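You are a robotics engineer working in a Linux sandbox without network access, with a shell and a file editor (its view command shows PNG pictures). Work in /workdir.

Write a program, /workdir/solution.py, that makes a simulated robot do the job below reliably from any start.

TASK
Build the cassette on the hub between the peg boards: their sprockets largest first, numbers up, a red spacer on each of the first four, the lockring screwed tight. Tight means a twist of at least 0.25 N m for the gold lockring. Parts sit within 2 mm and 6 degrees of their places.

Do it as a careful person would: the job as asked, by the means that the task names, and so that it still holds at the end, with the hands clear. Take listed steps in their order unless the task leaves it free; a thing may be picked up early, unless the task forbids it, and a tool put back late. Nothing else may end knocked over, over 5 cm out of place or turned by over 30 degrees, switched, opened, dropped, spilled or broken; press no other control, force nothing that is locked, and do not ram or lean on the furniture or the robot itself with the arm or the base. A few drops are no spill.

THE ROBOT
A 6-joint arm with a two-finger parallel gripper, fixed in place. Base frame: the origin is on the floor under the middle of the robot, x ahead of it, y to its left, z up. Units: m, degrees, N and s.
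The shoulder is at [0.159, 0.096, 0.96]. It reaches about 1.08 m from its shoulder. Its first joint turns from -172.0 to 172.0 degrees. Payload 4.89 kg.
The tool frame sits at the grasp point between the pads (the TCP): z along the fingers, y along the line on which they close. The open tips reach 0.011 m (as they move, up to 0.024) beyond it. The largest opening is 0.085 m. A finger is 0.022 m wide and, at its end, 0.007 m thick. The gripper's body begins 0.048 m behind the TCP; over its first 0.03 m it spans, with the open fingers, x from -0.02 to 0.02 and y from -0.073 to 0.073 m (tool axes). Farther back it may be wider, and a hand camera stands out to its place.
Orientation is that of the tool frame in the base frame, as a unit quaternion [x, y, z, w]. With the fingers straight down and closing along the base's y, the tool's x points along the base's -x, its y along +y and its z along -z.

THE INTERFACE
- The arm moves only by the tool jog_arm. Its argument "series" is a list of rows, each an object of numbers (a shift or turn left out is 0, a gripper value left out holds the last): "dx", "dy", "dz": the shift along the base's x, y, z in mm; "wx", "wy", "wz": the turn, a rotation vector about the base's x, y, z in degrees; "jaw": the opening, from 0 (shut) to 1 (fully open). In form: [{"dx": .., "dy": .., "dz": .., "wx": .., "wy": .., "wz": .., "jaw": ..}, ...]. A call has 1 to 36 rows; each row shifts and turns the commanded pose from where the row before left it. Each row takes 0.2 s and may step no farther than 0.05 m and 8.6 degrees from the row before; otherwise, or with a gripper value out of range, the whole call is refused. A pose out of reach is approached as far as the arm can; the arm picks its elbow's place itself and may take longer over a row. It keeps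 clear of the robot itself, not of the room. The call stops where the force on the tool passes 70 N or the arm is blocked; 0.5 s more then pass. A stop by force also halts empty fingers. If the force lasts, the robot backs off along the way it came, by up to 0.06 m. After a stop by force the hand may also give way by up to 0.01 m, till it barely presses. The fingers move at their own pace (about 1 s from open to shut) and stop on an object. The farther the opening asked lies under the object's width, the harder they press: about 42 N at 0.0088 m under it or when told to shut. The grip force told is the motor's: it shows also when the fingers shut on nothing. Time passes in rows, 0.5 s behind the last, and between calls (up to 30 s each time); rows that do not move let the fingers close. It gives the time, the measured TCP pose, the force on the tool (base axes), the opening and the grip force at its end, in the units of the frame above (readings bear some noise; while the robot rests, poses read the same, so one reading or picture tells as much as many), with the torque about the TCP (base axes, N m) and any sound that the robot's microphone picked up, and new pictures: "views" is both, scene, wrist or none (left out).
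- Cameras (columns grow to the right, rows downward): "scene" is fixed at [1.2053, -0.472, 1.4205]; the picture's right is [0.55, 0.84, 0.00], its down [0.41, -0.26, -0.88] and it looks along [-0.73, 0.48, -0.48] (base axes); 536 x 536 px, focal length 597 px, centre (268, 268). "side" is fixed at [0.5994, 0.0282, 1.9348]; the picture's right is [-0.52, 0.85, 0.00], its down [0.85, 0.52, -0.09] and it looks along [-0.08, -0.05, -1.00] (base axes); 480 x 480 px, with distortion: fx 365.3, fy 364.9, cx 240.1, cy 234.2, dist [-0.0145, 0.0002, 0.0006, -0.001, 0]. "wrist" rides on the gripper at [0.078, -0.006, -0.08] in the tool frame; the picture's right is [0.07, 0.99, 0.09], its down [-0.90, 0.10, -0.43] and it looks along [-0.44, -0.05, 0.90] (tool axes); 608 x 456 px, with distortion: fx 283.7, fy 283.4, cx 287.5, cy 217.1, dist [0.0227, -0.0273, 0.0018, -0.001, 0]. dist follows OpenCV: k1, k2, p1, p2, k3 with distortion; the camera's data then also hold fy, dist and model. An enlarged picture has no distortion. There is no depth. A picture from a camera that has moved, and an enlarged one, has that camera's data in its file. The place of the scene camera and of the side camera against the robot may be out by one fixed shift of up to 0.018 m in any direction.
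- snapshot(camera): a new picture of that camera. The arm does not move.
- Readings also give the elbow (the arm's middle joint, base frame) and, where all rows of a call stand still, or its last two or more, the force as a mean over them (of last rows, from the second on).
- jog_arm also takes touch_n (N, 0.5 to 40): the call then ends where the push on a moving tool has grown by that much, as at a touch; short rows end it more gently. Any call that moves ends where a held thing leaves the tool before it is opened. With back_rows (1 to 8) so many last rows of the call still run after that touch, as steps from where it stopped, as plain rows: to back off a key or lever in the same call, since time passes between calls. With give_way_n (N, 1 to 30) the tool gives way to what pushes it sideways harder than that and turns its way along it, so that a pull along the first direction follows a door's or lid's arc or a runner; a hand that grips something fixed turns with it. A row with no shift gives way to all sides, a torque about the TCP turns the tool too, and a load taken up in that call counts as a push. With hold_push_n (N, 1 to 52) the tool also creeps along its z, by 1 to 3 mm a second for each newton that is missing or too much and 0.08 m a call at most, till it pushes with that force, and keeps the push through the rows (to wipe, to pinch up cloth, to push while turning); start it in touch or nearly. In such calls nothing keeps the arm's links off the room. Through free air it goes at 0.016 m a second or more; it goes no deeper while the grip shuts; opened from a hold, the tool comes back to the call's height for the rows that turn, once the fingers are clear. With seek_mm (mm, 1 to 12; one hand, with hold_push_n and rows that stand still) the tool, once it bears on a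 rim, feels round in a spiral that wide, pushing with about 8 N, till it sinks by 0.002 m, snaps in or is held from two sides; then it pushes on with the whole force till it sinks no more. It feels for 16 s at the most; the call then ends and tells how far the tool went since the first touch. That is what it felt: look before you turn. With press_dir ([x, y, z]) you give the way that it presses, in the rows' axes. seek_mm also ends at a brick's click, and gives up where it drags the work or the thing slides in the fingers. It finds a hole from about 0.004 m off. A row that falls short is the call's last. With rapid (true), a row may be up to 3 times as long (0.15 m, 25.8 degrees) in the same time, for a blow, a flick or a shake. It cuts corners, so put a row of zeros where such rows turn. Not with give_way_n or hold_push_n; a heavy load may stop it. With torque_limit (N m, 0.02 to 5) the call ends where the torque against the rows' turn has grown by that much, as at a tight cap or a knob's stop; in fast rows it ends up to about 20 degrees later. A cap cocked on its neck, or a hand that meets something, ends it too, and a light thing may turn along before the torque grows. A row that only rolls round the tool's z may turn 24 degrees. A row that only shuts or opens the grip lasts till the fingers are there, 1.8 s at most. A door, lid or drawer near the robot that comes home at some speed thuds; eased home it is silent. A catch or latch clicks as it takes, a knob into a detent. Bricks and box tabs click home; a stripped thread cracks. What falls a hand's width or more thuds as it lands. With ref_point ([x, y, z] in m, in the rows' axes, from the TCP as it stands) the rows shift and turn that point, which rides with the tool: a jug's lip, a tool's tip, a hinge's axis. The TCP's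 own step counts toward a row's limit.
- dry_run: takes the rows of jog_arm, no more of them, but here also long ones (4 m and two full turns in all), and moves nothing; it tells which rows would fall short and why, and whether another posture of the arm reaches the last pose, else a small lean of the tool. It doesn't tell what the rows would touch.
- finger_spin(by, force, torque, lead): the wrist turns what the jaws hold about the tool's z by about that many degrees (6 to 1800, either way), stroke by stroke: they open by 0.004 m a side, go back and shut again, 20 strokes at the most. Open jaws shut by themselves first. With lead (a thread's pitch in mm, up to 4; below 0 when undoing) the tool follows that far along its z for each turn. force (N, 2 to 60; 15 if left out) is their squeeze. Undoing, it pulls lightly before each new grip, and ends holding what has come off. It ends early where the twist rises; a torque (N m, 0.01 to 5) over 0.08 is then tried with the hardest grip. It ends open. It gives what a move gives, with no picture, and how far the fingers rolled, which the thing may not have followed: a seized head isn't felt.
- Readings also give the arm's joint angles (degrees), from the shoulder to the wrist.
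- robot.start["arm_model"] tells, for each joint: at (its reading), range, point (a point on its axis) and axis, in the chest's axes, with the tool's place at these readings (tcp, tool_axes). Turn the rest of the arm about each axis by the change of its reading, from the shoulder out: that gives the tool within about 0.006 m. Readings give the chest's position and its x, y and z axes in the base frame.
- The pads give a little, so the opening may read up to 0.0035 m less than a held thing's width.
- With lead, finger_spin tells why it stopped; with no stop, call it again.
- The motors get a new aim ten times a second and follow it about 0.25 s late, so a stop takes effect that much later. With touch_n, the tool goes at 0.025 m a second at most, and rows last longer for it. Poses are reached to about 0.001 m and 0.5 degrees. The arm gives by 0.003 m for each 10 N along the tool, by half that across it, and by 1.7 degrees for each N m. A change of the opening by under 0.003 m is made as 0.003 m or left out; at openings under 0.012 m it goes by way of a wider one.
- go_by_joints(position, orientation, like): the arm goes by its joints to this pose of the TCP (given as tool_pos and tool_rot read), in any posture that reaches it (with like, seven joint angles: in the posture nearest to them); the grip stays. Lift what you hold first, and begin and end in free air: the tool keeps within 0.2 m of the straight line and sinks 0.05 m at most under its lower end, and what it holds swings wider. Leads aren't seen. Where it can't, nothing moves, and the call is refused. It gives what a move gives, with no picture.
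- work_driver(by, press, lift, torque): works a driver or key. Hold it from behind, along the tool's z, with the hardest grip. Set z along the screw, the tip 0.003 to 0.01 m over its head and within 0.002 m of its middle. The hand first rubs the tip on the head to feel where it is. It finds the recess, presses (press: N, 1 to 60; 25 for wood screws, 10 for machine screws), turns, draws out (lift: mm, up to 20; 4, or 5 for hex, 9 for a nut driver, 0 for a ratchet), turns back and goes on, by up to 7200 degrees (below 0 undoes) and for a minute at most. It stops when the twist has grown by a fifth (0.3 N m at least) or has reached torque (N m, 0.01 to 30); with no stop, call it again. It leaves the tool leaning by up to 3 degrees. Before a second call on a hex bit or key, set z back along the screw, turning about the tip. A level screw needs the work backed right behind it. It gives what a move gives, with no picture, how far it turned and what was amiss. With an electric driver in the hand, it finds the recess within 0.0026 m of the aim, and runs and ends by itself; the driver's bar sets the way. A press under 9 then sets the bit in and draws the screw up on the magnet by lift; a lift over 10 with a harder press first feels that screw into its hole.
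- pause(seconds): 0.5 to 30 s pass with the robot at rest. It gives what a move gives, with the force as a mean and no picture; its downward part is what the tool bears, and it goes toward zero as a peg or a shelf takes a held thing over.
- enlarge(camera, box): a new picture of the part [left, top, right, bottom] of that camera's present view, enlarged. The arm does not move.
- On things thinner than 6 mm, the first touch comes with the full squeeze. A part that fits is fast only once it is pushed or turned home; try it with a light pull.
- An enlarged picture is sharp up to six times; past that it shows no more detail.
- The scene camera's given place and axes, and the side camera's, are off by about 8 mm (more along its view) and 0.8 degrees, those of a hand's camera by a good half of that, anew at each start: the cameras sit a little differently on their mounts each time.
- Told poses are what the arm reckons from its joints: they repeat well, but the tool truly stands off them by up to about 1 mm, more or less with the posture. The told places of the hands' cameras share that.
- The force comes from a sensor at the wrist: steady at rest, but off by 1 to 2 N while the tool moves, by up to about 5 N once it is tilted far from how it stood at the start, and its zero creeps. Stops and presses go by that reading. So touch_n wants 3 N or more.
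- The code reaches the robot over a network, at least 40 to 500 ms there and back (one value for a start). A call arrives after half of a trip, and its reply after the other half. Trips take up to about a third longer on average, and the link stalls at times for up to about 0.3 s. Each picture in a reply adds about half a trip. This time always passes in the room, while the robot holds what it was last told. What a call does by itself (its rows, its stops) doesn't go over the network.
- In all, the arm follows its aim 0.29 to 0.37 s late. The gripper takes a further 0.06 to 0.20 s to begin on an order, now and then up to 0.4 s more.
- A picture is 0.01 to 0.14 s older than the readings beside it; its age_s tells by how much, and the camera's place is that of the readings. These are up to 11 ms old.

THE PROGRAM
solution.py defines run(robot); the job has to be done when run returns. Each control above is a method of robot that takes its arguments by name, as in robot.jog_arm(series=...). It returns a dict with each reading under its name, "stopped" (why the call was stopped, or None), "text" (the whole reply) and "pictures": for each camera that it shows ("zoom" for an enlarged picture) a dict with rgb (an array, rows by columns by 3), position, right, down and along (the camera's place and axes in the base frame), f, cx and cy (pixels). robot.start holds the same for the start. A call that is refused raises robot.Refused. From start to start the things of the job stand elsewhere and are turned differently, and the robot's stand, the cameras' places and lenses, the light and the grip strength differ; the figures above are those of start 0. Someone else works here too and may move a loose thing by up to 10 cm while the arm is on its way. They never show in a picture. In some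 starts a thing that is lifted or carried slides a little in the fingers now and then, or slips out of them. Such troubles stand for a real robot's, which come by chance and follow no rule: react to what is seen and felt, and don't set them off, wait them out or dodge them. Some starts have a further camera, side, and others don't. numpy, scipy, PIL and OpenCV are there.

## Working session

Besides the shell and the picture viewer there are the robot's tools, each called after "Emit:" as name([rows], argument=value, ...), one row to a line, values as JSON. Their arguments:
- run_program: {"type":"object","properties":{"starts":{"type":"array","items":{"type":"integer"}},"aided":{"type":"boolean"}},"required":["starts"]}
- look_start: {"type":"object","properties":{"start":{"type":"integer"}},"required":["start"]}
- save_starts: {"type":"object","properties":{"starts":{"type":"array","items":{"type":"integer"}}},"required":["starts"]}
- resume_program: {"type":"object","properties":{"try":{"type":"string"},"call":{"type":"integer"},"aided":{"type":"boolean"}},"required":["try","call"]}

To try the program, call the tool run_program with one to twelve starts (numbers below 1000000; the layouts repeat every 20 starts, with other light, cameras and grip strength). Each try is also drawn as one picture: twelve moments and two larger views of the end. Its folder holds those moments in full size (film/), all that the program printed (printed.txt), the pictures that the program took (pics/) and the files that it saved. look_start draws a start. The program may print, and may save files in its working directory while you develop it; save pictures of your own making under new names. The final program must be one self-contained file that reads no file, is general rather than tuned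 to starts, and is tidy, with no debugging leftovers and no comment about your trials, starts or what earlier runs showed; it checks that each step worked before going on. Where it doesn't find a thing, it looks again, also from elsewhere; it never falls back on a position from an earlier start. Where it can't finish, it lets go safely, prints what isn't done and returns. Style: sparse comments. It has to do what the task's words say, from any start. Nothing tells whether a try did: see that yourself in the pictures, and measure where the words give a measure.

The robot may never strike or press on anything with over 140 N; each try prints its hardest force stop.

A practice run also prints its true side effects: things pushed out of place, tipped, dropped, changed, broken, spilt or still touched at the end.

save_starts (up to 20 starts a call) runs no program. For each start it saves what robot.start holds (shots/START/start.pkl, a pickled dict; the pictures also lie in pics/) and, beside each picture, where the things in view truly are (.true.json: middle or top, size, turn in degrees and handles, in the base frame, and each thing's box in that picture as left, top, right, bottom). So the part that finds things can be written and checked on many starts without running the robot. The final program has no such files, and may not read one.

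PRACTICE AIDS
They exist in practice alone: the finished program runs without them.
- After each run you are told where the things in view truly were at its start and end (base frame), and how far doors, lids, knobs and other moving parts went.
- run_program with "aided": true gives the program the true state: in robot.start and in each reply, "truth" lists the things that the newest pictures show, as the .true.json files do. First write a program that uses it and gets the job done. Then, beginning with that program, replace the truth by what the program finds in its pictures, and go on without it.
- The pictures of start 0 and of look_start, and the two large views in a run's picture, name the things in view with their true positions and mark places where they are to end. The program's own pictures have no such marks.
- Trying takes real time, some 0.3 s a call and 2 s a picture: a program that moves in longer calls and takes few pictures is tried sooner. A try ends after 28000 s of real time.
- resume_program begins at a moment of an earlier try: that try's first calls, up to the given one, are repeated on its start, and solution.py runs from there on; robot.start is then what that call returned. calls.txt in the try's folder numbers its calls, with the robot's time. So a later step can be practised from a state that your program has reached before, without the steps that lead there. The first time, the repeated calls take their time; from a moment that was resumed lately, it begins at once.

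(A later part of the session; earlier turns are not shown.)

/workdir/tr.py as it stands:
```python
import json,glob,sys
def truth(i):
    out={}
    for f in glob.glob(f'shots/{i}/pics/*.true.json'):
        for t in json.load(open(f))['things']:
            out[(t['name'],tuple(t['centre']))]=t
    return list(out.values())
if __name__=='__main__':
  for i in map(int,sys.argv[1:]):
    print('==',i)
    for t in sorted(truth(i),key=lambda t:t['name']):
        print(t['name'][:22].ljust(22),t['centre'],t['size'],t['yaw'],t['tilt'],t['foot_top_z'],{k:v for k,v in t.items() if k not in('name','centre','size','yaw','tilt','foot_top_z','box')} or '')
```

```bash
cd /workdir && python3 -c "
from tr import *
import collections
c=collections.Counter()
for i in range(20):
    T=truth(i)
    for t in T: 
        c[t['name'],t.get('tilt')]+=1
        if 'size' not in t and i<5: print(t)
    print(i,[(t['name'][:8],t['centre'],t['size'][0],t['foot_top_z'][0]) for t in T if 'lock' in t['name'] or 'twenty' in t['name'] or 'ninet' in t['name']])
print(c)"
```

```text
0 [('twenty-o', [0.629, 0.256, 0.932], 0.085, 0.931), ('nineteen', [0.742, -0.341, 0.932], 0.077, 0.931), ('gold loc', [0.56, -0.078, 0.891], 0.039, 0.883)]
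1 [('twenty-o', [0.686, -0.038, 0.928], 0.086, 0.927), ('nineteen', [0.612, -0.64, 0.928], 0.078, 0.927), ('gold loc', [0.516, -0.335, 0.887], 0.039, 0.878)]
2 [('twenty-o', [0.723, -0.432, 0.918], 0.082, 0.917), ('nineteen', [0.688, 0.092, 0.918], 0.074, 0.917), ('gold loc', [0.573, -0.144, 0.879], 0.037, 0.871)]
{'name': 'rim gauge arm', 'centre': [0.747, 0.027, 1.016], 'handles': [[0.706, 0.005, 1.017]], 'moves': 'turns', 'axis': [0.0, 0.0, -1.0], 'pivot': [0.75, 0.028, 0.997], 'now': 60.0, 'shut_open': [0.0, 60.0], 'box': [274, 224, 291, 239]}
{'name': 'rim gauge feeler', 'centre': [0.808, 0.06, 1.017], 'moves': 'slides', 'axis': [-0.88, -0.48, 0.0], 'now': -0.0, 'shut_open': [0.0, 0.006]}
{'name': 'bare wheel', 'centre': [0.882, 0.115, 1.217], 'handles': [[0.649, 0.121, 1.217]], 'moves': 'turns', 'axis': [-0.03, -1.0, 0.0], 'pivot': [0.882, 0.115, 1.217], 'now': -0.0, 'shut_open': [0.0, 360.0], 'box': [220, 46, 351, 237]}
3 [('twenty-o', [0.555, 0.046, 0.925], 0.081, 0.924), ('nineteen', [0.569, -0.517, 0.925], 0.074, 0.924), ('gold loc', [0.405, -0.241, 0.886], 0.037, 0.877)]
4 [('twenty-o', [0.552, -0.542, 0.936], 0.085, 0.935), ('nineteen', [0.619, 0.124, 0.936], 0.077, 0.935), ('gold loc', [0.498, -0.257, 0.895], 0.039, 0.886)]
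5 [('twenty-o', [0.797, -0.444, 0.937], 0.083, 0.936), ('nineteen', [0.718, 0.161, 0.937], 0.075, 0.936), ('gold loc', [0.659, -0.111, 0.898], 0.038, 0.889)]
6 [('twenty-o', [0.71, 0.15, 0.936], 0.085, 0.935), ('nineteen', [0.74, -0.374, 0.936], 0.078, 0.935), ('gold loc', [0.589, -0.127, 0.895], 0.039, 0.887)]
7 [('twenty-o', [0.667, -0.322, 0.92], 0.086, 0.919), ('nineteen', [0.52, 0.253, 0.92], 0.078, 0.919), ('gold loc', [0.46, -0.075, 0.879], 0.039, 0.87)]
8 [('twenty-o', [0.593, 0.223, 0.937], 0.084, 0.936), ('nineteen', [0.666, -0.322, 0.937], 0.077, 0.936), ('gold loc', [0.484, -0.041, 0.896], 0.039, 0.888)]
9 [('twenty-o', [0.658, -0.13, 0.939], 0.087, 0.938), ('nineteen', [0.552, -0.676, 0.939], 0.079, 0.938), ('gold loc', [0.503, -0.369, 0.898], 0.04, 0.889)]
10 [('twenty-o', [0.58, 0.044, 0.927], 0.085, 0.926), ('nineteen', [0.585, -0.535, 0.927], 0.078, 0.926), ('gold loc', [0.483, -0.26, 0.886], 0.039, 0.877)]
11 [('twenty-o', [0.513, -0.048, 0.921], 0.081, 0.92), ('nineteen', [0.515, -0.173, 0.895], 0.074, 0.894), ('gold loc', [0.399, -0.348, 0.882], 0.037, 0.874)]
12 [('twenty-o', [0.578, 0.156, 0.925], 0.085, 0.924), ('nineteen', [0.599, 0.027, 0.898], 0.077, 0.897), ('gold loc', [0.531, -0.09, 0.884], 0.039, 0.875)]
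13 [('twenty-o', [0.605, 0.172, 0.934], 0.084, 0.933), ('nineteen', [0.56, -0.425, 0.934], 0.076, 0.933), ('gold loc', [0.481, -0.127, 0.894], 0.038, 0.885)]
14 [('twenty-o', [0.635, -0.492, 0.938], 0.087, 0.937), ('nineteen', [0.586, 0.155, 0.938], 0.079, 0.937), ('gold loc', [0.539, -0.088, 0.896], 0.04, 0.887)]
15 [('twenty-o', [0.66, -0.063, 0.929], 0.086, 0.928), ('nineteen', [0.569, -0.656, 0.929], 0.078, 0.928), ('gold loc', [0.473, -0.379, 0.888], 0.039, 0.879)]
16 [('twenty-o', [0.742, 0.076, 0.924], 0.081, 0.923), ('nineteen', [0.764, -0.051, 0.898], 0.074, 0.897), ('gold loc', [0.579, -0.193, 0.885], 0.037, 0.877)]
17 [('twenty-o', [0.657, -0.318, 0.94], 0.087, 0.939), ('nineteen', [0.57, 0.116, 0.912], 0.079, 0.911), ('gold loc', [0.51, -0.078, 0.898], 0.04, 0.889)]
18 [('twenty-o', [0.597, 0.136, 0.931], 0.082, 0.931), ('nineteen', [0.667, -0.455, 0.931], 0.075, 0.931), ('gold loc', [0.531, -0.211, 0.892], 0.037, 0.884)]
19 [('twenty-o', [0.714, -0.091, 0.928], 0.083, 0.927), ('nineteen', [0.551, -0.674, 0.928], 0.075, 0.927), ('gold loc', [0.488, -0.42, 0.888], 0.038, 0.88)]
Counter({('red cassette spacer', 0): 79, ('twenty-one tooth sprocket', 0): 20, ('nineteen tooth sprocket', 0): 20, ('seventeen tooth sprocket', 0): 20, ('fifteen tooth sprocket', 0): 20, ('thirteen tooth sprocket', 0): 20, ('eleven tooth sprocket', 0): 20, ('gold lockring', 0): 20, ('peg board', 0): 16, ('rim gauge arm', None): 8, ('bare wheel', None): 4, ('greasy cog', 0): 4, ('rim gauge feeler', None): 2, ('greasy chain', 0): 1, ('red cassette spacer', 1): 1, ('greasy cog', 180): 1})
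```

```bash
cd /workdir && python3 -c "
import pickle, numpy as np
d=pickle.load(open('shots/0/start.pkl','rb'))
def ray(p,u,v):
    r=p['along']+p['right']*(u-p['cx'])/p['f']+p['down']*(v-p['cy'])/p['f']; return p['position'],r/np.linalg.norm(r)
o,r=ray(d['pictures']['scene'],343,350); t=(0.892-o[2])/r[2]; b=o+t*r; print(b)
o,r=ray(d['pictures']['scene'],345,292); t=np.linalg.norm(b[:2]-o[:2])/np.linalg.norm(r[:2]); print(o+t*r)
"
cat > base.py <<'E'
import pickle
import numpy as np
import cv2
from scipy.spatial.transform import Rotation as Rot

DOWN = Rot.from_quat([0, 1, 0, 0])
def rz(a): return Rot.from_euler('z', a, degrees=True)

class Arm:
    def __init__(s, robot):
        s.robot = robot
        s.take(robot.start)
        s.cp, s.cr = s.p.copy(), s.r
        pic = robot.start['pictures'].get('wrist') or robot.snapshot(camera='wrist')['pictures']['wrist']
        s.cam_p = s.r.inv().apply(pic['position'] - s.p)
        s.cam_r = s.r.inv() * Rot.from_matrix(np.array([pic['right'], pic['down'], pic['along']]).T)
        s.pic0 = pic
        s.log = []
    def take(s, o):
        s.o = o
        if 'tool_pos' in o:
            s.p = np.array(o['tool_pos']); s.r = Rot.from_quat(o['tool_rot'])
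        return o
    def rows(s, p, r, step=0.04, turn=7.5):
        d = np.asarray(p) - s.cp; w = (r * s.cr.inv()).as_rotvec(degrees=True)
        n = int(max(1, np.ceil(np.linalg.norm(d) / step), np.ceil(np.linalg.norm(w) / turn)))
        return [dict(zip(('dx','dy','dz','wx','wy','wz'), map(float, np.r_[d * 1000 / n, w / n]))) for _ in range(n)]
    def go(s, p, r=None, step=0.04, turn=7.5, jaw=None, **kw):
        r = s.cr if r is None else r
        rows = s.rows(p, r, step, turn)
        if jaw is not None: rows[0]['jaw'] = jaw
        for i in range(0, len(rows), 36):
            o = s.take(s.robot.jog_arm(series=rows[i:i+36], **kw))
            if o['stopped']:
                print('STOP', o['stopped']); s.cp, s.cr = s.p.copy(), s.r
                return o
        s.cp, s.cr = np.array(p, float), r
        print('go err', np.round((s.p - s.cp) * 1000, 2), np.round((s.r * r.inv()).as_rotvec(degrees=True), 2), 'F', o['contact_force'], 'T', o['torque'], 'w', o['grip_width'], 't', o['time_s'], o['joint angles'])
        return o
    def cam_pose(s, target, dist, az=0, tilt=0):
        rc = rz(az) * Rot.from_euler('y', -tilt, degrees=True) * Rot.from_matrix(np.array([[0,1,0],[1,0,0],[0,0,-1.]]).T)
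        r = rc * s.cam_r.inv()
        pc = np.asarray(target) - dist * rc.apply([0,0,1])
        return pc - r.apply(s.cam_p), r
    def zoom(s, target, rad, tag=''):
        rc = s.r * s.cam_r
        q = rc.inv().apply(np.asarray(target) - s.p - s.r.apply(s.cam_p))
        c = s.pic0
        u, v, h = c['cx'] + c['f'] * q[0] / q[2], c['cy'] + c['f'] * q[1] / q[2], c['f'] * rad / q[2]
        o = s.robot.enlarge(camera='wrist', box=[int(max(0,u-h)), int(max(0,v-h)), int(min(608,u+h)), int(min(456,v+h))])
        s.log.append((tag, o))
        return o
    def zoom_fixed(s, cam, target, rad, tag=''):
        c = s.fixed[cam]
        d = np.asarray(target) - c['position']
        q = np.array([d @ c['right'], d @ c['down'], d @ c['along']])
        u, v, h = c['cx'] + c['f'] * q[0] / q[2], c['cy'] + c['f'] * q[1] / q[2], c['f'] * rad / q[2]
        o = s.robot.enlarge(camera=cam, box=[int(max(0,u-h)), int(max(0,v-h)), int(min(536,u+h)), int(min(536,v+h))])
        s.log.append((tag, o))
        return o
E
cat base.py > solution.py; cat >> solution.py <<'E'

def run(robot):
    a = Arm(robot)
    a.fixed = robot.start['pictures']
    print(robot.start['truth'])
    hub = np.array([0.66, -0.055, 0.975])
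    a.zoom_fixed('scene', hub - [0,0,0.04], 0.07)
    a.zoom_fixed('scene', [0.742, -0.341, 0.92], 0.06)
    a.zoom_fixed('scene', [0.607, -0.197, 0.907], 0.06)
    for tag, t, rad, views in [('hub', hub, 0.045, [(0,0),(0,50)]), ('21', [0.629, 0.256, 0.932], 0.05, [(0,0),(0,55)]), ('lock', [0.56, -0.078, 0.891], 0.03, [(0,0),(0,55)]),
                               ('11', [0.607, -0.197, 0.907], 0.03, [(0,0),(0,55)]), ('sp', [0.619, -0.27, 0.906], 0.03, [(0,0),(0,55)]), ('15', [0.714, -0.21, 0.905], 0.04, [(0,0)]), ('19', [0.742, -0.341, 0.932], 0.05, [(0,0)])]:
        for az, tilt in views:
            a.go(*a.cam_pose(t, 0.2 if tilt == 0 else 0.24, az, tilt))
            o = a.zoom(t, rad, tag)
    print(o['text']); print({k: (v if k != 'rgb' else v.shape) for k, v in o['pictures']['zoom'].items()}, list(o))
    pickle.dump(a.log, open('log.pkl', 'wb'))
E
```

```text
[0.67185503 0.00586275 0.892     ]
[0.66970358 0.00345012 0.99102539]
```

```bash
cd /workdir && sed -i 's/hub = np.array(\[0.66, -0.055, 0.975\])/hub = np.array([0.65, -0.03, 0.985])/' solution.py && python3 -c "
import pickle, numpy as np
d=pickle.load(open('shots/0/start.pkl','rb'))
def ray(p,u,v):
    r=p['along']+p['right']*(u-p['cx'])/p['f']+p['down']*(v-p['cy'])/p['f']; return p['position'],r/np.linalg.norm(r)
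o,r=ray(d['pictures']['wrist'],413,265); t=(0.892-o[2])/r[2]; b=o+t*r; print(b)
o,r=ray(d['pictures']['scene'],265,324); t=(0.892-o[2])/r[2]; b=o+t*r; print(b)
o,r=ray(d['pictures']['wrist'],394,207); t=(0.892-o[2])/r[2]; b=o+t*r; print(b)
"
```

```text
[ 0.66881614 -0.01543779  0.892     ]
[ 0.5529443  -0.05353411  0.892     ]
[ 0.55976032 -0.07426862  0.892     ]
```

Emit:
run_program(starts=[0], aided=true)

```text
start 0: the program ran to its end; ended at 41 s after 27 calls; force stops 0; side effects: none; picture: runs/002_start0/film.png
truly, at the start (base frame, m): twenty-one tooth sprocket middle [0.629, 0.256, 0.932], turned -96.0 degrees; red cassette spacer middle [0.532, 0.153, 0.906], turned 89.0 degrees; nineteen tooth sprocket middle [0.742, -0.341, 0.932], turned -68.0 degrees; red cassette spacer middle [0.547, 0.078, 0.906], turned 75.0 degrees; seventeen tooth sprocket middle [0.647, 0.129, 0.905], turned 91.0 degrees; red cassette spacer middle [0.631, -0.356, 0.906], turned -80.0 degrees; fifteen tooth sprocket middle [0.714, -0.21, 0.905], turned -76.0 degrees; red cassette spacer middle [0.619, -0.27, 0.906], turned -81.0 degrees; thirteen tooth sprocket middle [0.521, 0.237, 0.905], turned -87.0 degrees; eleven tooth sprocket middle [0.607, -0.197, 0.907], turned 112.0 degrees; gold lockring middle [0.56, -0.078, 0.891], turned -121.0 degrees; peg board middle [0.673, -0.27, 0.909], turned -80.0 degrees
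truly, at the end (base frame, m): twenty-one tooth sprocket middle [0.629, 0.256, 0.932], turned -96.0 degrees; red cassette spacer middle [0.532, 0.153, 0.906], turned 89.0 degrees; nineteen tooth sprocket middle [0.742, -0.341, 0.932], turned -68.0 degrees; red cassette spacer middle [0.547, 0.078, 0.906], turned 75.0 degrees; seventeen tooth sprocket middle [0.647, 0.129, 0.905], turned 91.0 degrees; red cassette spacer middle [0.631, -0.356, 0.906], turned -80.0 degrees; fifteen tooth sprocket middle [0.714, -0.21, 0.905], turned -76.0 degrees; red cassette spacer middle [0.619, -0.27, 0.906], turned -81.0 degrees; thirteen tooth sprocket middle [0.521, 0.237, 0.905], turned -87.0 degrees; eleven tooth sprocket middle [0.607, -0.197, 0.907], turned 112.0 degrees; gold lockring middle [0.56, -0.078, 0.891], turned -121.0 degrees; peg board middle [0.673, -0.27, 0.909], turned -80.0 degrees; bare chain middle [0.879, -0.23, 0.891], turned -101.0 degrees; bare chain middle [0.899, -0.359, 0.891], turned -31.0 degrees; greasy chain middle [0.873, -0.083, 0.891], turned -11.0 degrees; hub bearing middle [0.925, -0.527, 0.933], slid to 0.0 (shut 0.0, open 0.007)
truly, parts that move: rim gauge arm turns from 0 (shut) to 60 (open) degrees: 60 at the start, 60 to 60 on the way, 60 at the end; bare wheel turns from 0 (shut) to 360 (open) degrees: -0 at the start, -0 to -0 on the way, -0 at the end; hub bearing slides from 0 (shut) to 7 (open) mm: 0 at the start, 0 to 0 on the way, 0 at the end
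'tilt': 0, 'foot_top_z': [0.904, 0.909]}, {'name': 'gold lockring', 'centre': [0.56, -0.078, 0.891], 'size': [0.039, 0.039, 0.018], 'yaw': -121.0, 'tilt': 0, 'foot_top_z': [0.883, 0.9]}, {'name': 'peg board', 'centre': [0.673, -0.27, 0.909], 'size': [0.224, 0.175, 0.053], 'yaw': -80.0, 'tilt': 0, 'foot_top_z': [0.883, 0.936]}]
go err [ 0.33  0.72 -0.5 ] [ 0.14 -0.19 -0.03] F [0.0, 0.1, 1.4] T [-0.07, -0.06, 0.0] w 0.0851 t 4.7 [-13.9, 33.8, 0.0, 52.2, 60.0, 91.0, -8.8]
go err [-0.27  1.12 -0.38] [-0.27 -0.04  0.06] F [0.6, -1.0, -0.6] T [0.19, 0.02, 0.07] w 0.0851 t 7.8 [-24.7, -11.4, 0.0, 115.3, 124.1, 75.6, -19.6]
go err [-0.47  0.72 -0.1 ] [ 0.04  0.17 -0.  ] F [0.3, 0.1, 1.1] T [-0.07, -0.01, 0.01] w 0.0851 t 11.2 [8.6, 36.8, 0.0, 55.5, 67.2, 81.2, 11.6]
go err [ 0.21  1.02 -0.03] [-0.06  0.11  0.2 ] F [0.4, -0.9, -1.1] T [0.17, -0.04, 0.06] w 0.0851 t 14.5 [16.1, -2.2, 0.0, 120.6, 147.8, 92.8, 17.6]
go err [-0.27  0.82  0.2 ] [ 0.19 -0.2   0.19] F [0.5, 0.4, 0.8] T [-0.11, 0.05, 0.03] w 0.0851 t 18.1 [-20.1, 22.6, 0.0, 83.1, 79.8, 93.6, -14.6]
go err [0.31 0.82 0.07] [ 0.08 -0.25  0.1 ] F [0.9, -1.3, -0.6] T [0.21, 0.06, 0.1] w 0.0851 t 21.3 [-43.3, -23.6, 0.0, 140.2, 135.3, 66.4, -36.9]
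go err [ 0.03  1.12 -0.7 ] [-0.01  0.18 -0.22] F [-0.2, -0.1, 1.6] T [-0.05, -0.09, -0.01] w 0.0851 t 24.6 [-27.7, 32.4, 0.0, 66.2, 73.1, 97.2, -21.0]
go err [ 0.41  1.12 -0.03] [-0.    0.12 -0.02] F [0.9, -0.5, -0.9] T [0.11, 0.03, 0.05] w 0.0851 t 27.9 [-51.2, -9.1, 0.0, 127.0, 133.0, 64.3, -45.3]
go err [-0.07  0.62 -0.5 ] [-0.08  0.04  0.03] F [0.1, -0.1, 0.5] T [-0.05, 0.02, -0.02] w 0.0851 t 31.2 [-32.2, 37.8, 0.0, 57.7, 70.6, 99.1, -25.3]
go err [ 0.41  1.82 -0.03] [-0.04  0.    0.09] F [1.1, -0.4, -0.1] T [0.09, 0.11, 0.05] w 0.0851 t 34.5 [-56.0, -1.7, 0.0, 120.0, 131.3, 63.1, -50.5]
go err [ 0.03  1.02 -0.1 ] [-0.11 -0.07 -0.09] F [0.1, -0.5, 1.2] T [0.0, -0.02, -0.03] w 0.0851 t 37.9 [-25.0, 51.3, 0.0, 33.9, 59.6, 96.0, -18.6]
go err [-14.57  65.22 -13.2 ] [-0.12 -0.29 -0.1 ] F [0.5, 0.5, 1.1] T [-0.1, 0.04, 0.02] w 0.0851 t 40.2 [-28.7, 66.4, 0.0, 2.2, 43.7, 97.5, -22.0]
2.99 times; it has an f, cx and cy of its own
{'position': array([ 0.7271, -0.2752,  1.1187]), 'right': array([ 0.0021,  1.    , -0.002 ]), 'down': array([ 1.    , -0.0021,  0.003 ]), 'along': array([ 0.003, -0.002, -1.   ]), 'f': 849.5, 'cx': 600.1, 'cy': 165.2, 'age_s': 0.021, 'rgb': (454, 608, 3)} ['stopped', 'text', '2.99 times; it has an f, cx and cy of its own', 'truth', 'pictures']
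```

```bash
cd /workdir && ls runs/002_start0 runs/002_start0/pics runs/002_start0/film; cat runs/002_start0/calls.txt | head -8; cat > mont.py <<'E'
import sys, cv2, numpy as np
def mont(ims, out, cols, size=None, labels=None):
    if size: ims=[cv2.resize(i,None,fx=size/max(i.shape[:2]),fy=size/max(i.shape[:2]),interpolation=cv2.INTER_AREA) for i in ims]
    h=max(i.shape[0] for i in ims); w=max(i.shape[1] for i in ims)
    rows=(len(ims)+cols-1)//cols
    M=np.zeros((rows*h,cols*w,3),np.uint8)
    for k,i in enumerate(ims):
        if i.ndim==2: i=cv2.cvtColor(i,cv2.COLOR_GRAY2BGR)
        i=np.ascontiguousarray(i)
        if labels: cv2.putText(i,str(labels[k]),(3,14),0,0.5,(0,255,255),1)
        M[k//cols*h:k//cols*h+i.shape[0],k%cols*w:k%cols*w+i.shape[1]]=i
    cv2.imwrite(out,M)
if __name__=='__main__':
    out,cols,size=sys.argv[1],int(sys.argv[2]),int(sys.argv[3]); fs=sys.argv[4:]
    mont([cv2.imread(f) for f in fs],out,cols,size or None,[f.split('/')[-1][:-4] for f in fs])
E
python3 mont.py view/a.png 3 0 $(ls runs/002_start0/pics/*zoom*.png | head -9);python3 mont.py view/b.png 3 0 $(ls runs/002_start0/pics/*zoom*.png | tail -6)
```

```text
runs/002_start0:
calls.txt
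film
film.png
log.pkl
pics
printed.txt
solution.py

runs/002_start0/film:
00_0s.png
01_5s.png
02_5s.png
03_11s.png
04_18s.png
05_18s.png
06_25s.png
07_25s.png
08_31s.png
09_38s.png
10_38s.png
11_41s.png

runs/002_start0/pics:
000_scene.json
000_scene.png
000_side.json
000_side.png
000_wrist.json
000_wrist.png
001_zoom.json
001_zoom.png
002_zoom.json
002_zoom.png
003_zoom.json
003_zoom.png
005_zoom.json
005_zoom.png
008_zoom.json
008_zoom.png
011_zoom.json
011_zoom.png
013_zoom.json
013_zoom.png
016_zoom.json
016_zoom.png
018_zoom.json
018_zoom.png
021_zoom.json
021_zoom.png
023_zoom.json
023_zoom.png
026_zoom.json
026_zoom.png
028_zoom.json
028_zoom.png
031_zoom.json
031_zoom.png
033_zoom.json
033_zoom.png
1 0.2 s enlarge
2 0.9 s enlarge
3 1.5 s enlarge
4 4.7 s jog_arm
5 5.1 s enlarge
6 7.8 s jog_arm
7 8.2 s enlarge
8 11.2 s jog_arm
```

View /workdir/view/a.png

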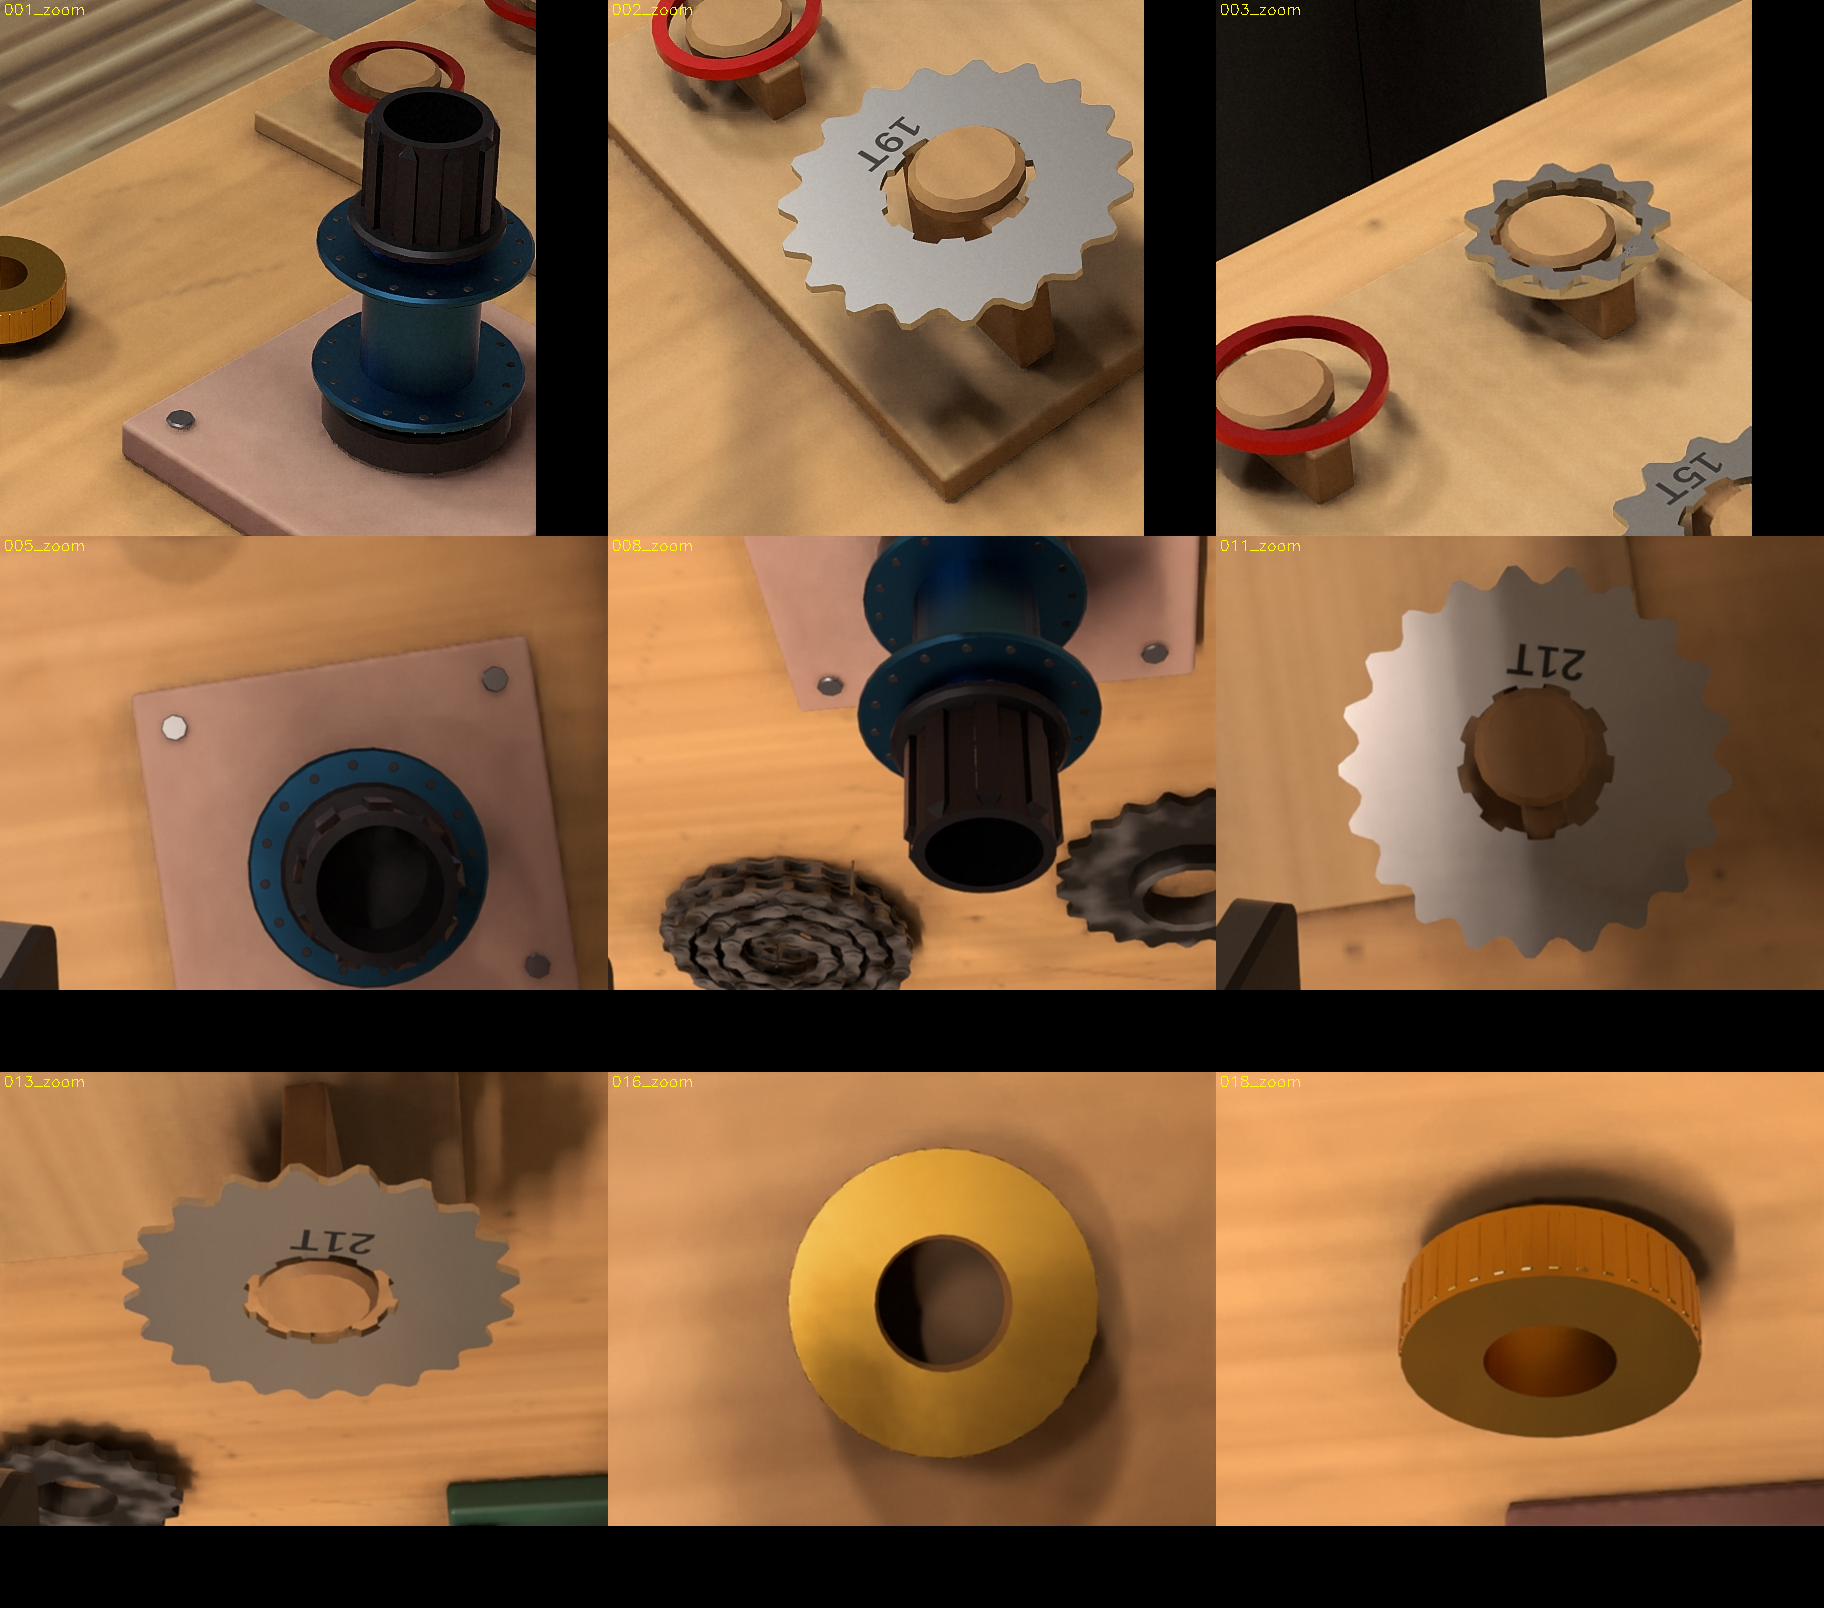

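View /workdir/view/b.png

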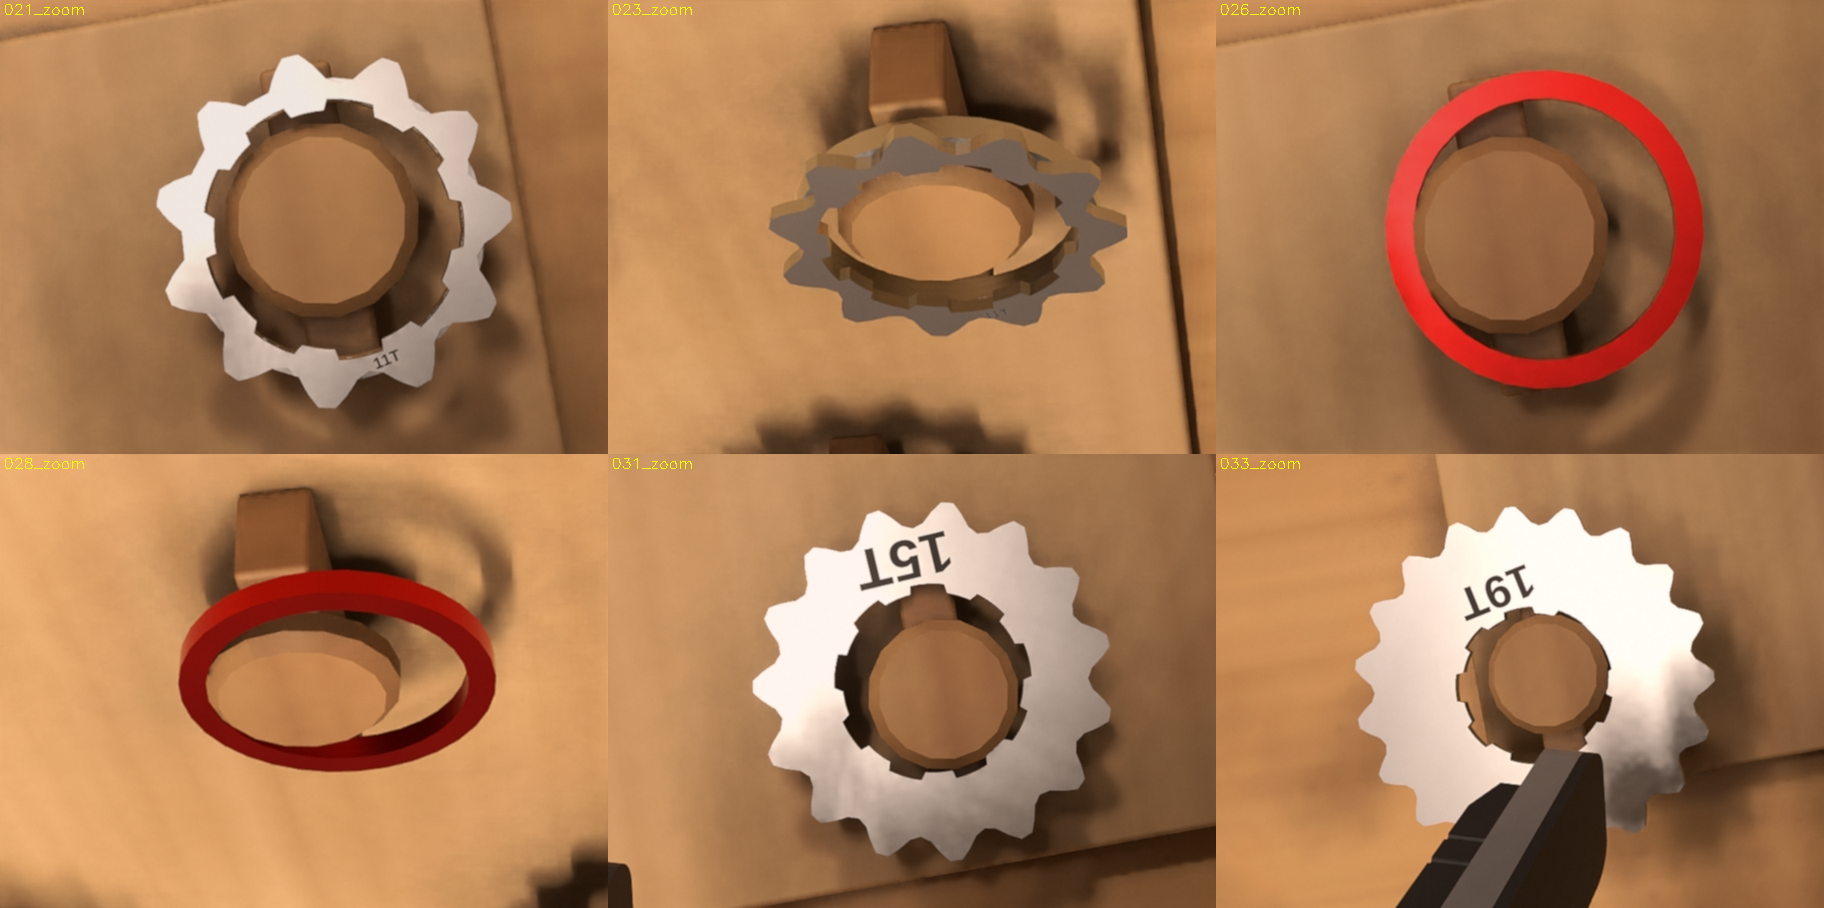

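```bash
cd /workdir && python3 -c "
import cv2, numpy as np
from mont import mont
P='runs/002_start0/pics/'
out=[]
for f,c,r0,r1 in [('031',(933-608,682-454),70,115),('021',(334,230),100,145),('011',(1536-1216,762-536),55,100)]:
    im=cv2.imread(P+f+'_zoom.png')
    a=np.radians(np.arange(0,360,0.25)); r=np.linspace(r0,r1,100)
    out.append(cv2.remap(im,(c[0]+r[:,None]*np.cos(a)).astype('f'),(c[1]+r[:,None]*np.sin(a)).astype('f'),cv2.INTER_CUBIC))
M=np.vstack(out); M[::4,::160]=(0,255,0)
g=lambda im:(255*np.clip(im/90.,0,1)**0.7).astype('uint8')
h=[cv2.resize(g(cv2.imread(P+f+'_zoom.png')[y:y+240,x:x+240]),None,fx=2,fy=2,interpolation=cv2.INTER_CUBIC) for f,x,y in [('001',296,60),('005',255,214),('008',250,130)]]
cv2.imwrite('view/a.png',np.vstack([M,np.hstack(h)]))
"
python3 -c "
import pickle, numpy as np
from tr import *
for i in range(20):
    d=pickle.load(open(f'shots/{i}/start.pkl','rb'))
    m=d['arm_model']; b=np.array(d['chest position'])+m['point'][0]
    T=[t for t in truth(i) if 'sprocket' in t['name'] or 'spacer' in t['name']]
    print(i,b, [(t['name'][:5],round(float(np.linalg.norm(t['centre'][:2]-b[:2])),3)) for t in T if t['name'][:5] in ('twent','ninet','seven','fifte')], round(min(np.linalg.norm(t['centre'][:2]-b[:2]) for t in T),3))
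"
```

```text
0 [6.010e-02 1.000e-04 9.599e-01] [('twent', 0.624), ('ninet', 0.762), ('seven', 0.601), ('fifte', 0.687)] 0.493
1 [0.0601 0.     0.9601] [('twent', 0.627), ('ninet', 0.845), ('seven', 0.764), ('fifte', 0.632)] 0.515
2 [6.0e-02 1.0e-04 9.6e-01] [('twent', 0.791), ('ninet', 0.635), ('seven', 0.703), ('fifte', 0.585)] 0.481
3 [0.06 0.   0.96] [('twent', 0.497), ('ninet', 0.726), ('seven', 0.496), ('fifte', 0.624)] 0.388
4 [5.990e-02 1.000e-04 9.599e-01] [('twent', 0.732), ('ninet', 0.573), ('seven', 0.671), ('fifte', 0.568)] 0.459
5 [ 6.000e-02 -1.000e-04  9.599e-01] [('twent', 0.86), ('ninet', 0.677), ('seven', 0.671), ('fifte', 0.82)] 0.567
6 [6.01e-02 2.00e-04 9.60e-01] [('twent', 0.667), ('ninet', 0.776), ('seven', 0.636), ('fifte', 0.719)] 0.52
7 [ 5.980e-02 -1.000e-04  9.599e-01] [('twent', 0.687), ('ninet', 0.525), ('seven', 0.6), ('fifte', 0.527)] 0.413
8 [ 5.980e-02 -2.000e-04  9.599e-01] [('twent', 0.578), ('ninet', 0.686), ('seven', 0.542), ('fifte', 0.607)] 0.43
9 [0.06 0.   0.96] [('twent', 0.612), ('ninet', 0.836), ('seven', 0.627), ('fifte', 0.769)] 0.503
10 [ 6.000e-02 -1.000e-04  9.602e-01] [('twent', 0.522), ('ninet', 0.749), ('seven', 0.527), ('fifte', 0.683)] 0.41
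11 [0.0598 0.     0.9599] [('twent', 0.456), ('ninet', 0.487), ('seven', 0.646), ('fifte', 0.748)] 0.351
12 [6.000e-02 1.000e-04 9.599e-01] [('twent', 0.541), ('ninet', 0.54), ('seven', 0.669), ('fifte', 0.752)] 0.43
13 [0.0601 0.     0.96  ] [('twent', 0.571), ('ninet', 0.656), ('seven', 0.56), ('fifte', 0.631)] 0.456
14 [ 6.000e-02 -1.000e-04  9.599e-01] [('twent', 0.757), ('ninet', 0.548), ('seven', 0.662), ('fifte', 0.516)] 0.407
15 [ 6.010e-02 -1.000e-04  9.602e-01] [('twent', 0.603), ('ninet', 0.83), ('seven', 0.773), ('fifte', 0.631)] 0.496
16 [6.020e-02 2.000e-04 9.597e-01] [('twent', 0.686), ('ninet', 0.706), ('seven', 0.758), ('fifte', 0.837)] 0.58
17 [0.0601 0.     0.9599] [('twent', 0.676), ('ninet', 0.523), ('seven', 0.55), ('fifte', 0.636)] 0.412
18 [ 5.99e-02 -2.00e-04  9.60e-01] [('twent', 0.554), ('ninet', 0.759), ('seven', 0.577), ('fifte', 0.683)] 0.45
19 [6.0e-02 1.0e-04 9.6e-01] [('twent', 0.66), ('ninet', 0.834), ('seven', 0.66), ('fifte', 0.736)] 0.552
```

View /workdir/view/a.png

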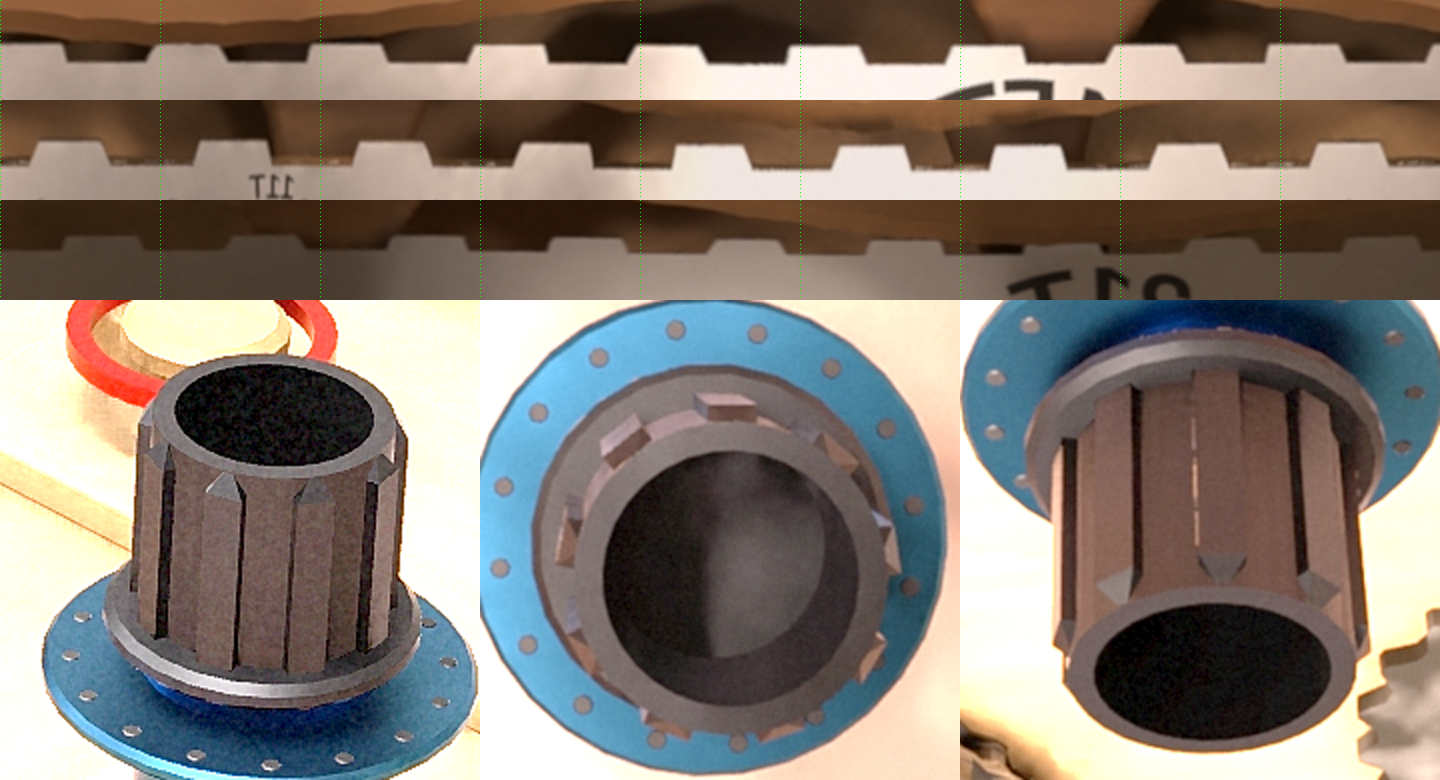

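```bash
cd /workdir && cat base.py > solution.py; cat >> solution.py <<'E'

def blue_near(pic, z, near):
    im = cv2.GaussianBlur(pic['rgb'].astype('f'), (0, 0), 1) + 8
    m = (np.log(im[..., 2] / im[..., 0]) > 0.3).astype('uint8')
    n, lab, st, cen = cv2.connectedComponentsWithStats(cv2.morphologyEx(m, cv2.MORPH_CLOSE, np.ones((5, 5))))
    best = []
    for k in range(1, n):
        if st[k, 4] < 40: continue
        r = pic['along'] + pic['right'] * (cen[k, 0] - pic['cx']) / pic['f'] + pic['down'] * (cen[k, 1] - pic['cy']) / pic['f']
        p = pic['position'] + r * (z - pic['position'][2]) / r[2]
        best.append((np.linalg.norm(p[:2] - near[:2]), p))
    return min(best, key=lambda b: b[0])[1]

def run(robot):
    a = Arm(robot)
    T = [t for t in robot.start['truth'] if any(k in t['name'] for k in ('tooth', 'spacer', 'lockring'))]
    lock = [t for t in T if 'lock' in t['name']][0]
    zb = lock['foot_top_z'][0]
    mid = np.mean([t['centre'] for t in T], 0)
    o = a.go([0.5, -0.16, 1.25], rz(-10) * DOWN, views='wrist'); a.log.append(('wide', o))
    hub = blue_near(o['pictures']['wrist'], zb + 0.045, mid)
    az = np.degrees(np.arctan2(hub[1], hub[0] - 0.06))
    R = rz(az) * DOWN
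    a.go(np.r_[hub[:2], zb + 0.33] - R.apply(a.cam_p), R)
    o = a.zoom(hub, 0.07, 'hub_far')
    hub = blue_near(o['pictures']['zoom'], zb + 0.065, hub); hub[2] = zb + 0.105
    print('hub', hub, mid)
    a.go(hub + [0, 0, 0.13] - R.apply(a.cam_p), R); a.zoom(hub - [0, 0, .02], 0.032, 'hub')
    for yaw, tx, ty, h in [(0, 0, 0, 0.03), (90, 0, 0, 0.04), (-90, 0, 0, 0.04), (0, 25, 0, 0.05), (0, -25, 0, 0.05), (0, 0, -18, 0.05), (0, 0, 0, 0.15)]:
        R = rz(az + yaw) * Rot.from_rotvec([tx, ty, 0], degrees=True) * DOWN
        a.go(hub - R.apply([0, 0, h]), R); a.zoom(hub - [0, 0, .02], 0.038, 'hub')
    for sgn in (-1, 1):
        g = [t for t in T if (t['centre'][1] - hub[1]) * sgn > 0 and t is not lock]
        c = np.mean([t['centre'] for t in g], 0)
        R = rz(0) * DOWN
        a.go(c + [-0.04, 0, 0.22], R); a.zoom(c, 0.14, 'board')
        for t in sorted(g + ([lock] if sgn > 0 else []), key=lambda t: t['centre'][1]):
            if 'spacer' in t['name'] and any(l[0] == t['name'] for l in a.log): continue
            c = np.array(t['centre'])
            a.go(np.r_[c[:2], zb + 0.15], R); a.zoom(c, t['size'][0] / 2 + 0.012, t['name'])
    pickle.dump((a.log, T, a.cam_p, a.cam_r.as_matrix(), hub), open('log.pkl', 'wb'))
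    if abs(robot.start['tool_pos'][0] - 0.4568) < 0.002:
        a.go(hub + [0, 0, 0.04], rz(az) * DOWN)
        for d in [(0,0,0), (.2,0,0), (.2,0,0), (.2,0,0), (-.2,0,0), (-.2,0,0), (-.2,0,0), (0,.3,0), (0,.3,0), (0,-.3,0), (0,-.3,0), (0,0,-2), (0,0,-2), (0,0,-10), (0,0,10), (0,0,0)]:
            print(d, end=' ')
            a.go(a.cp + np.array(d) / 1000)
        print(a.o['text'])
E
```

```text
(no output)
```

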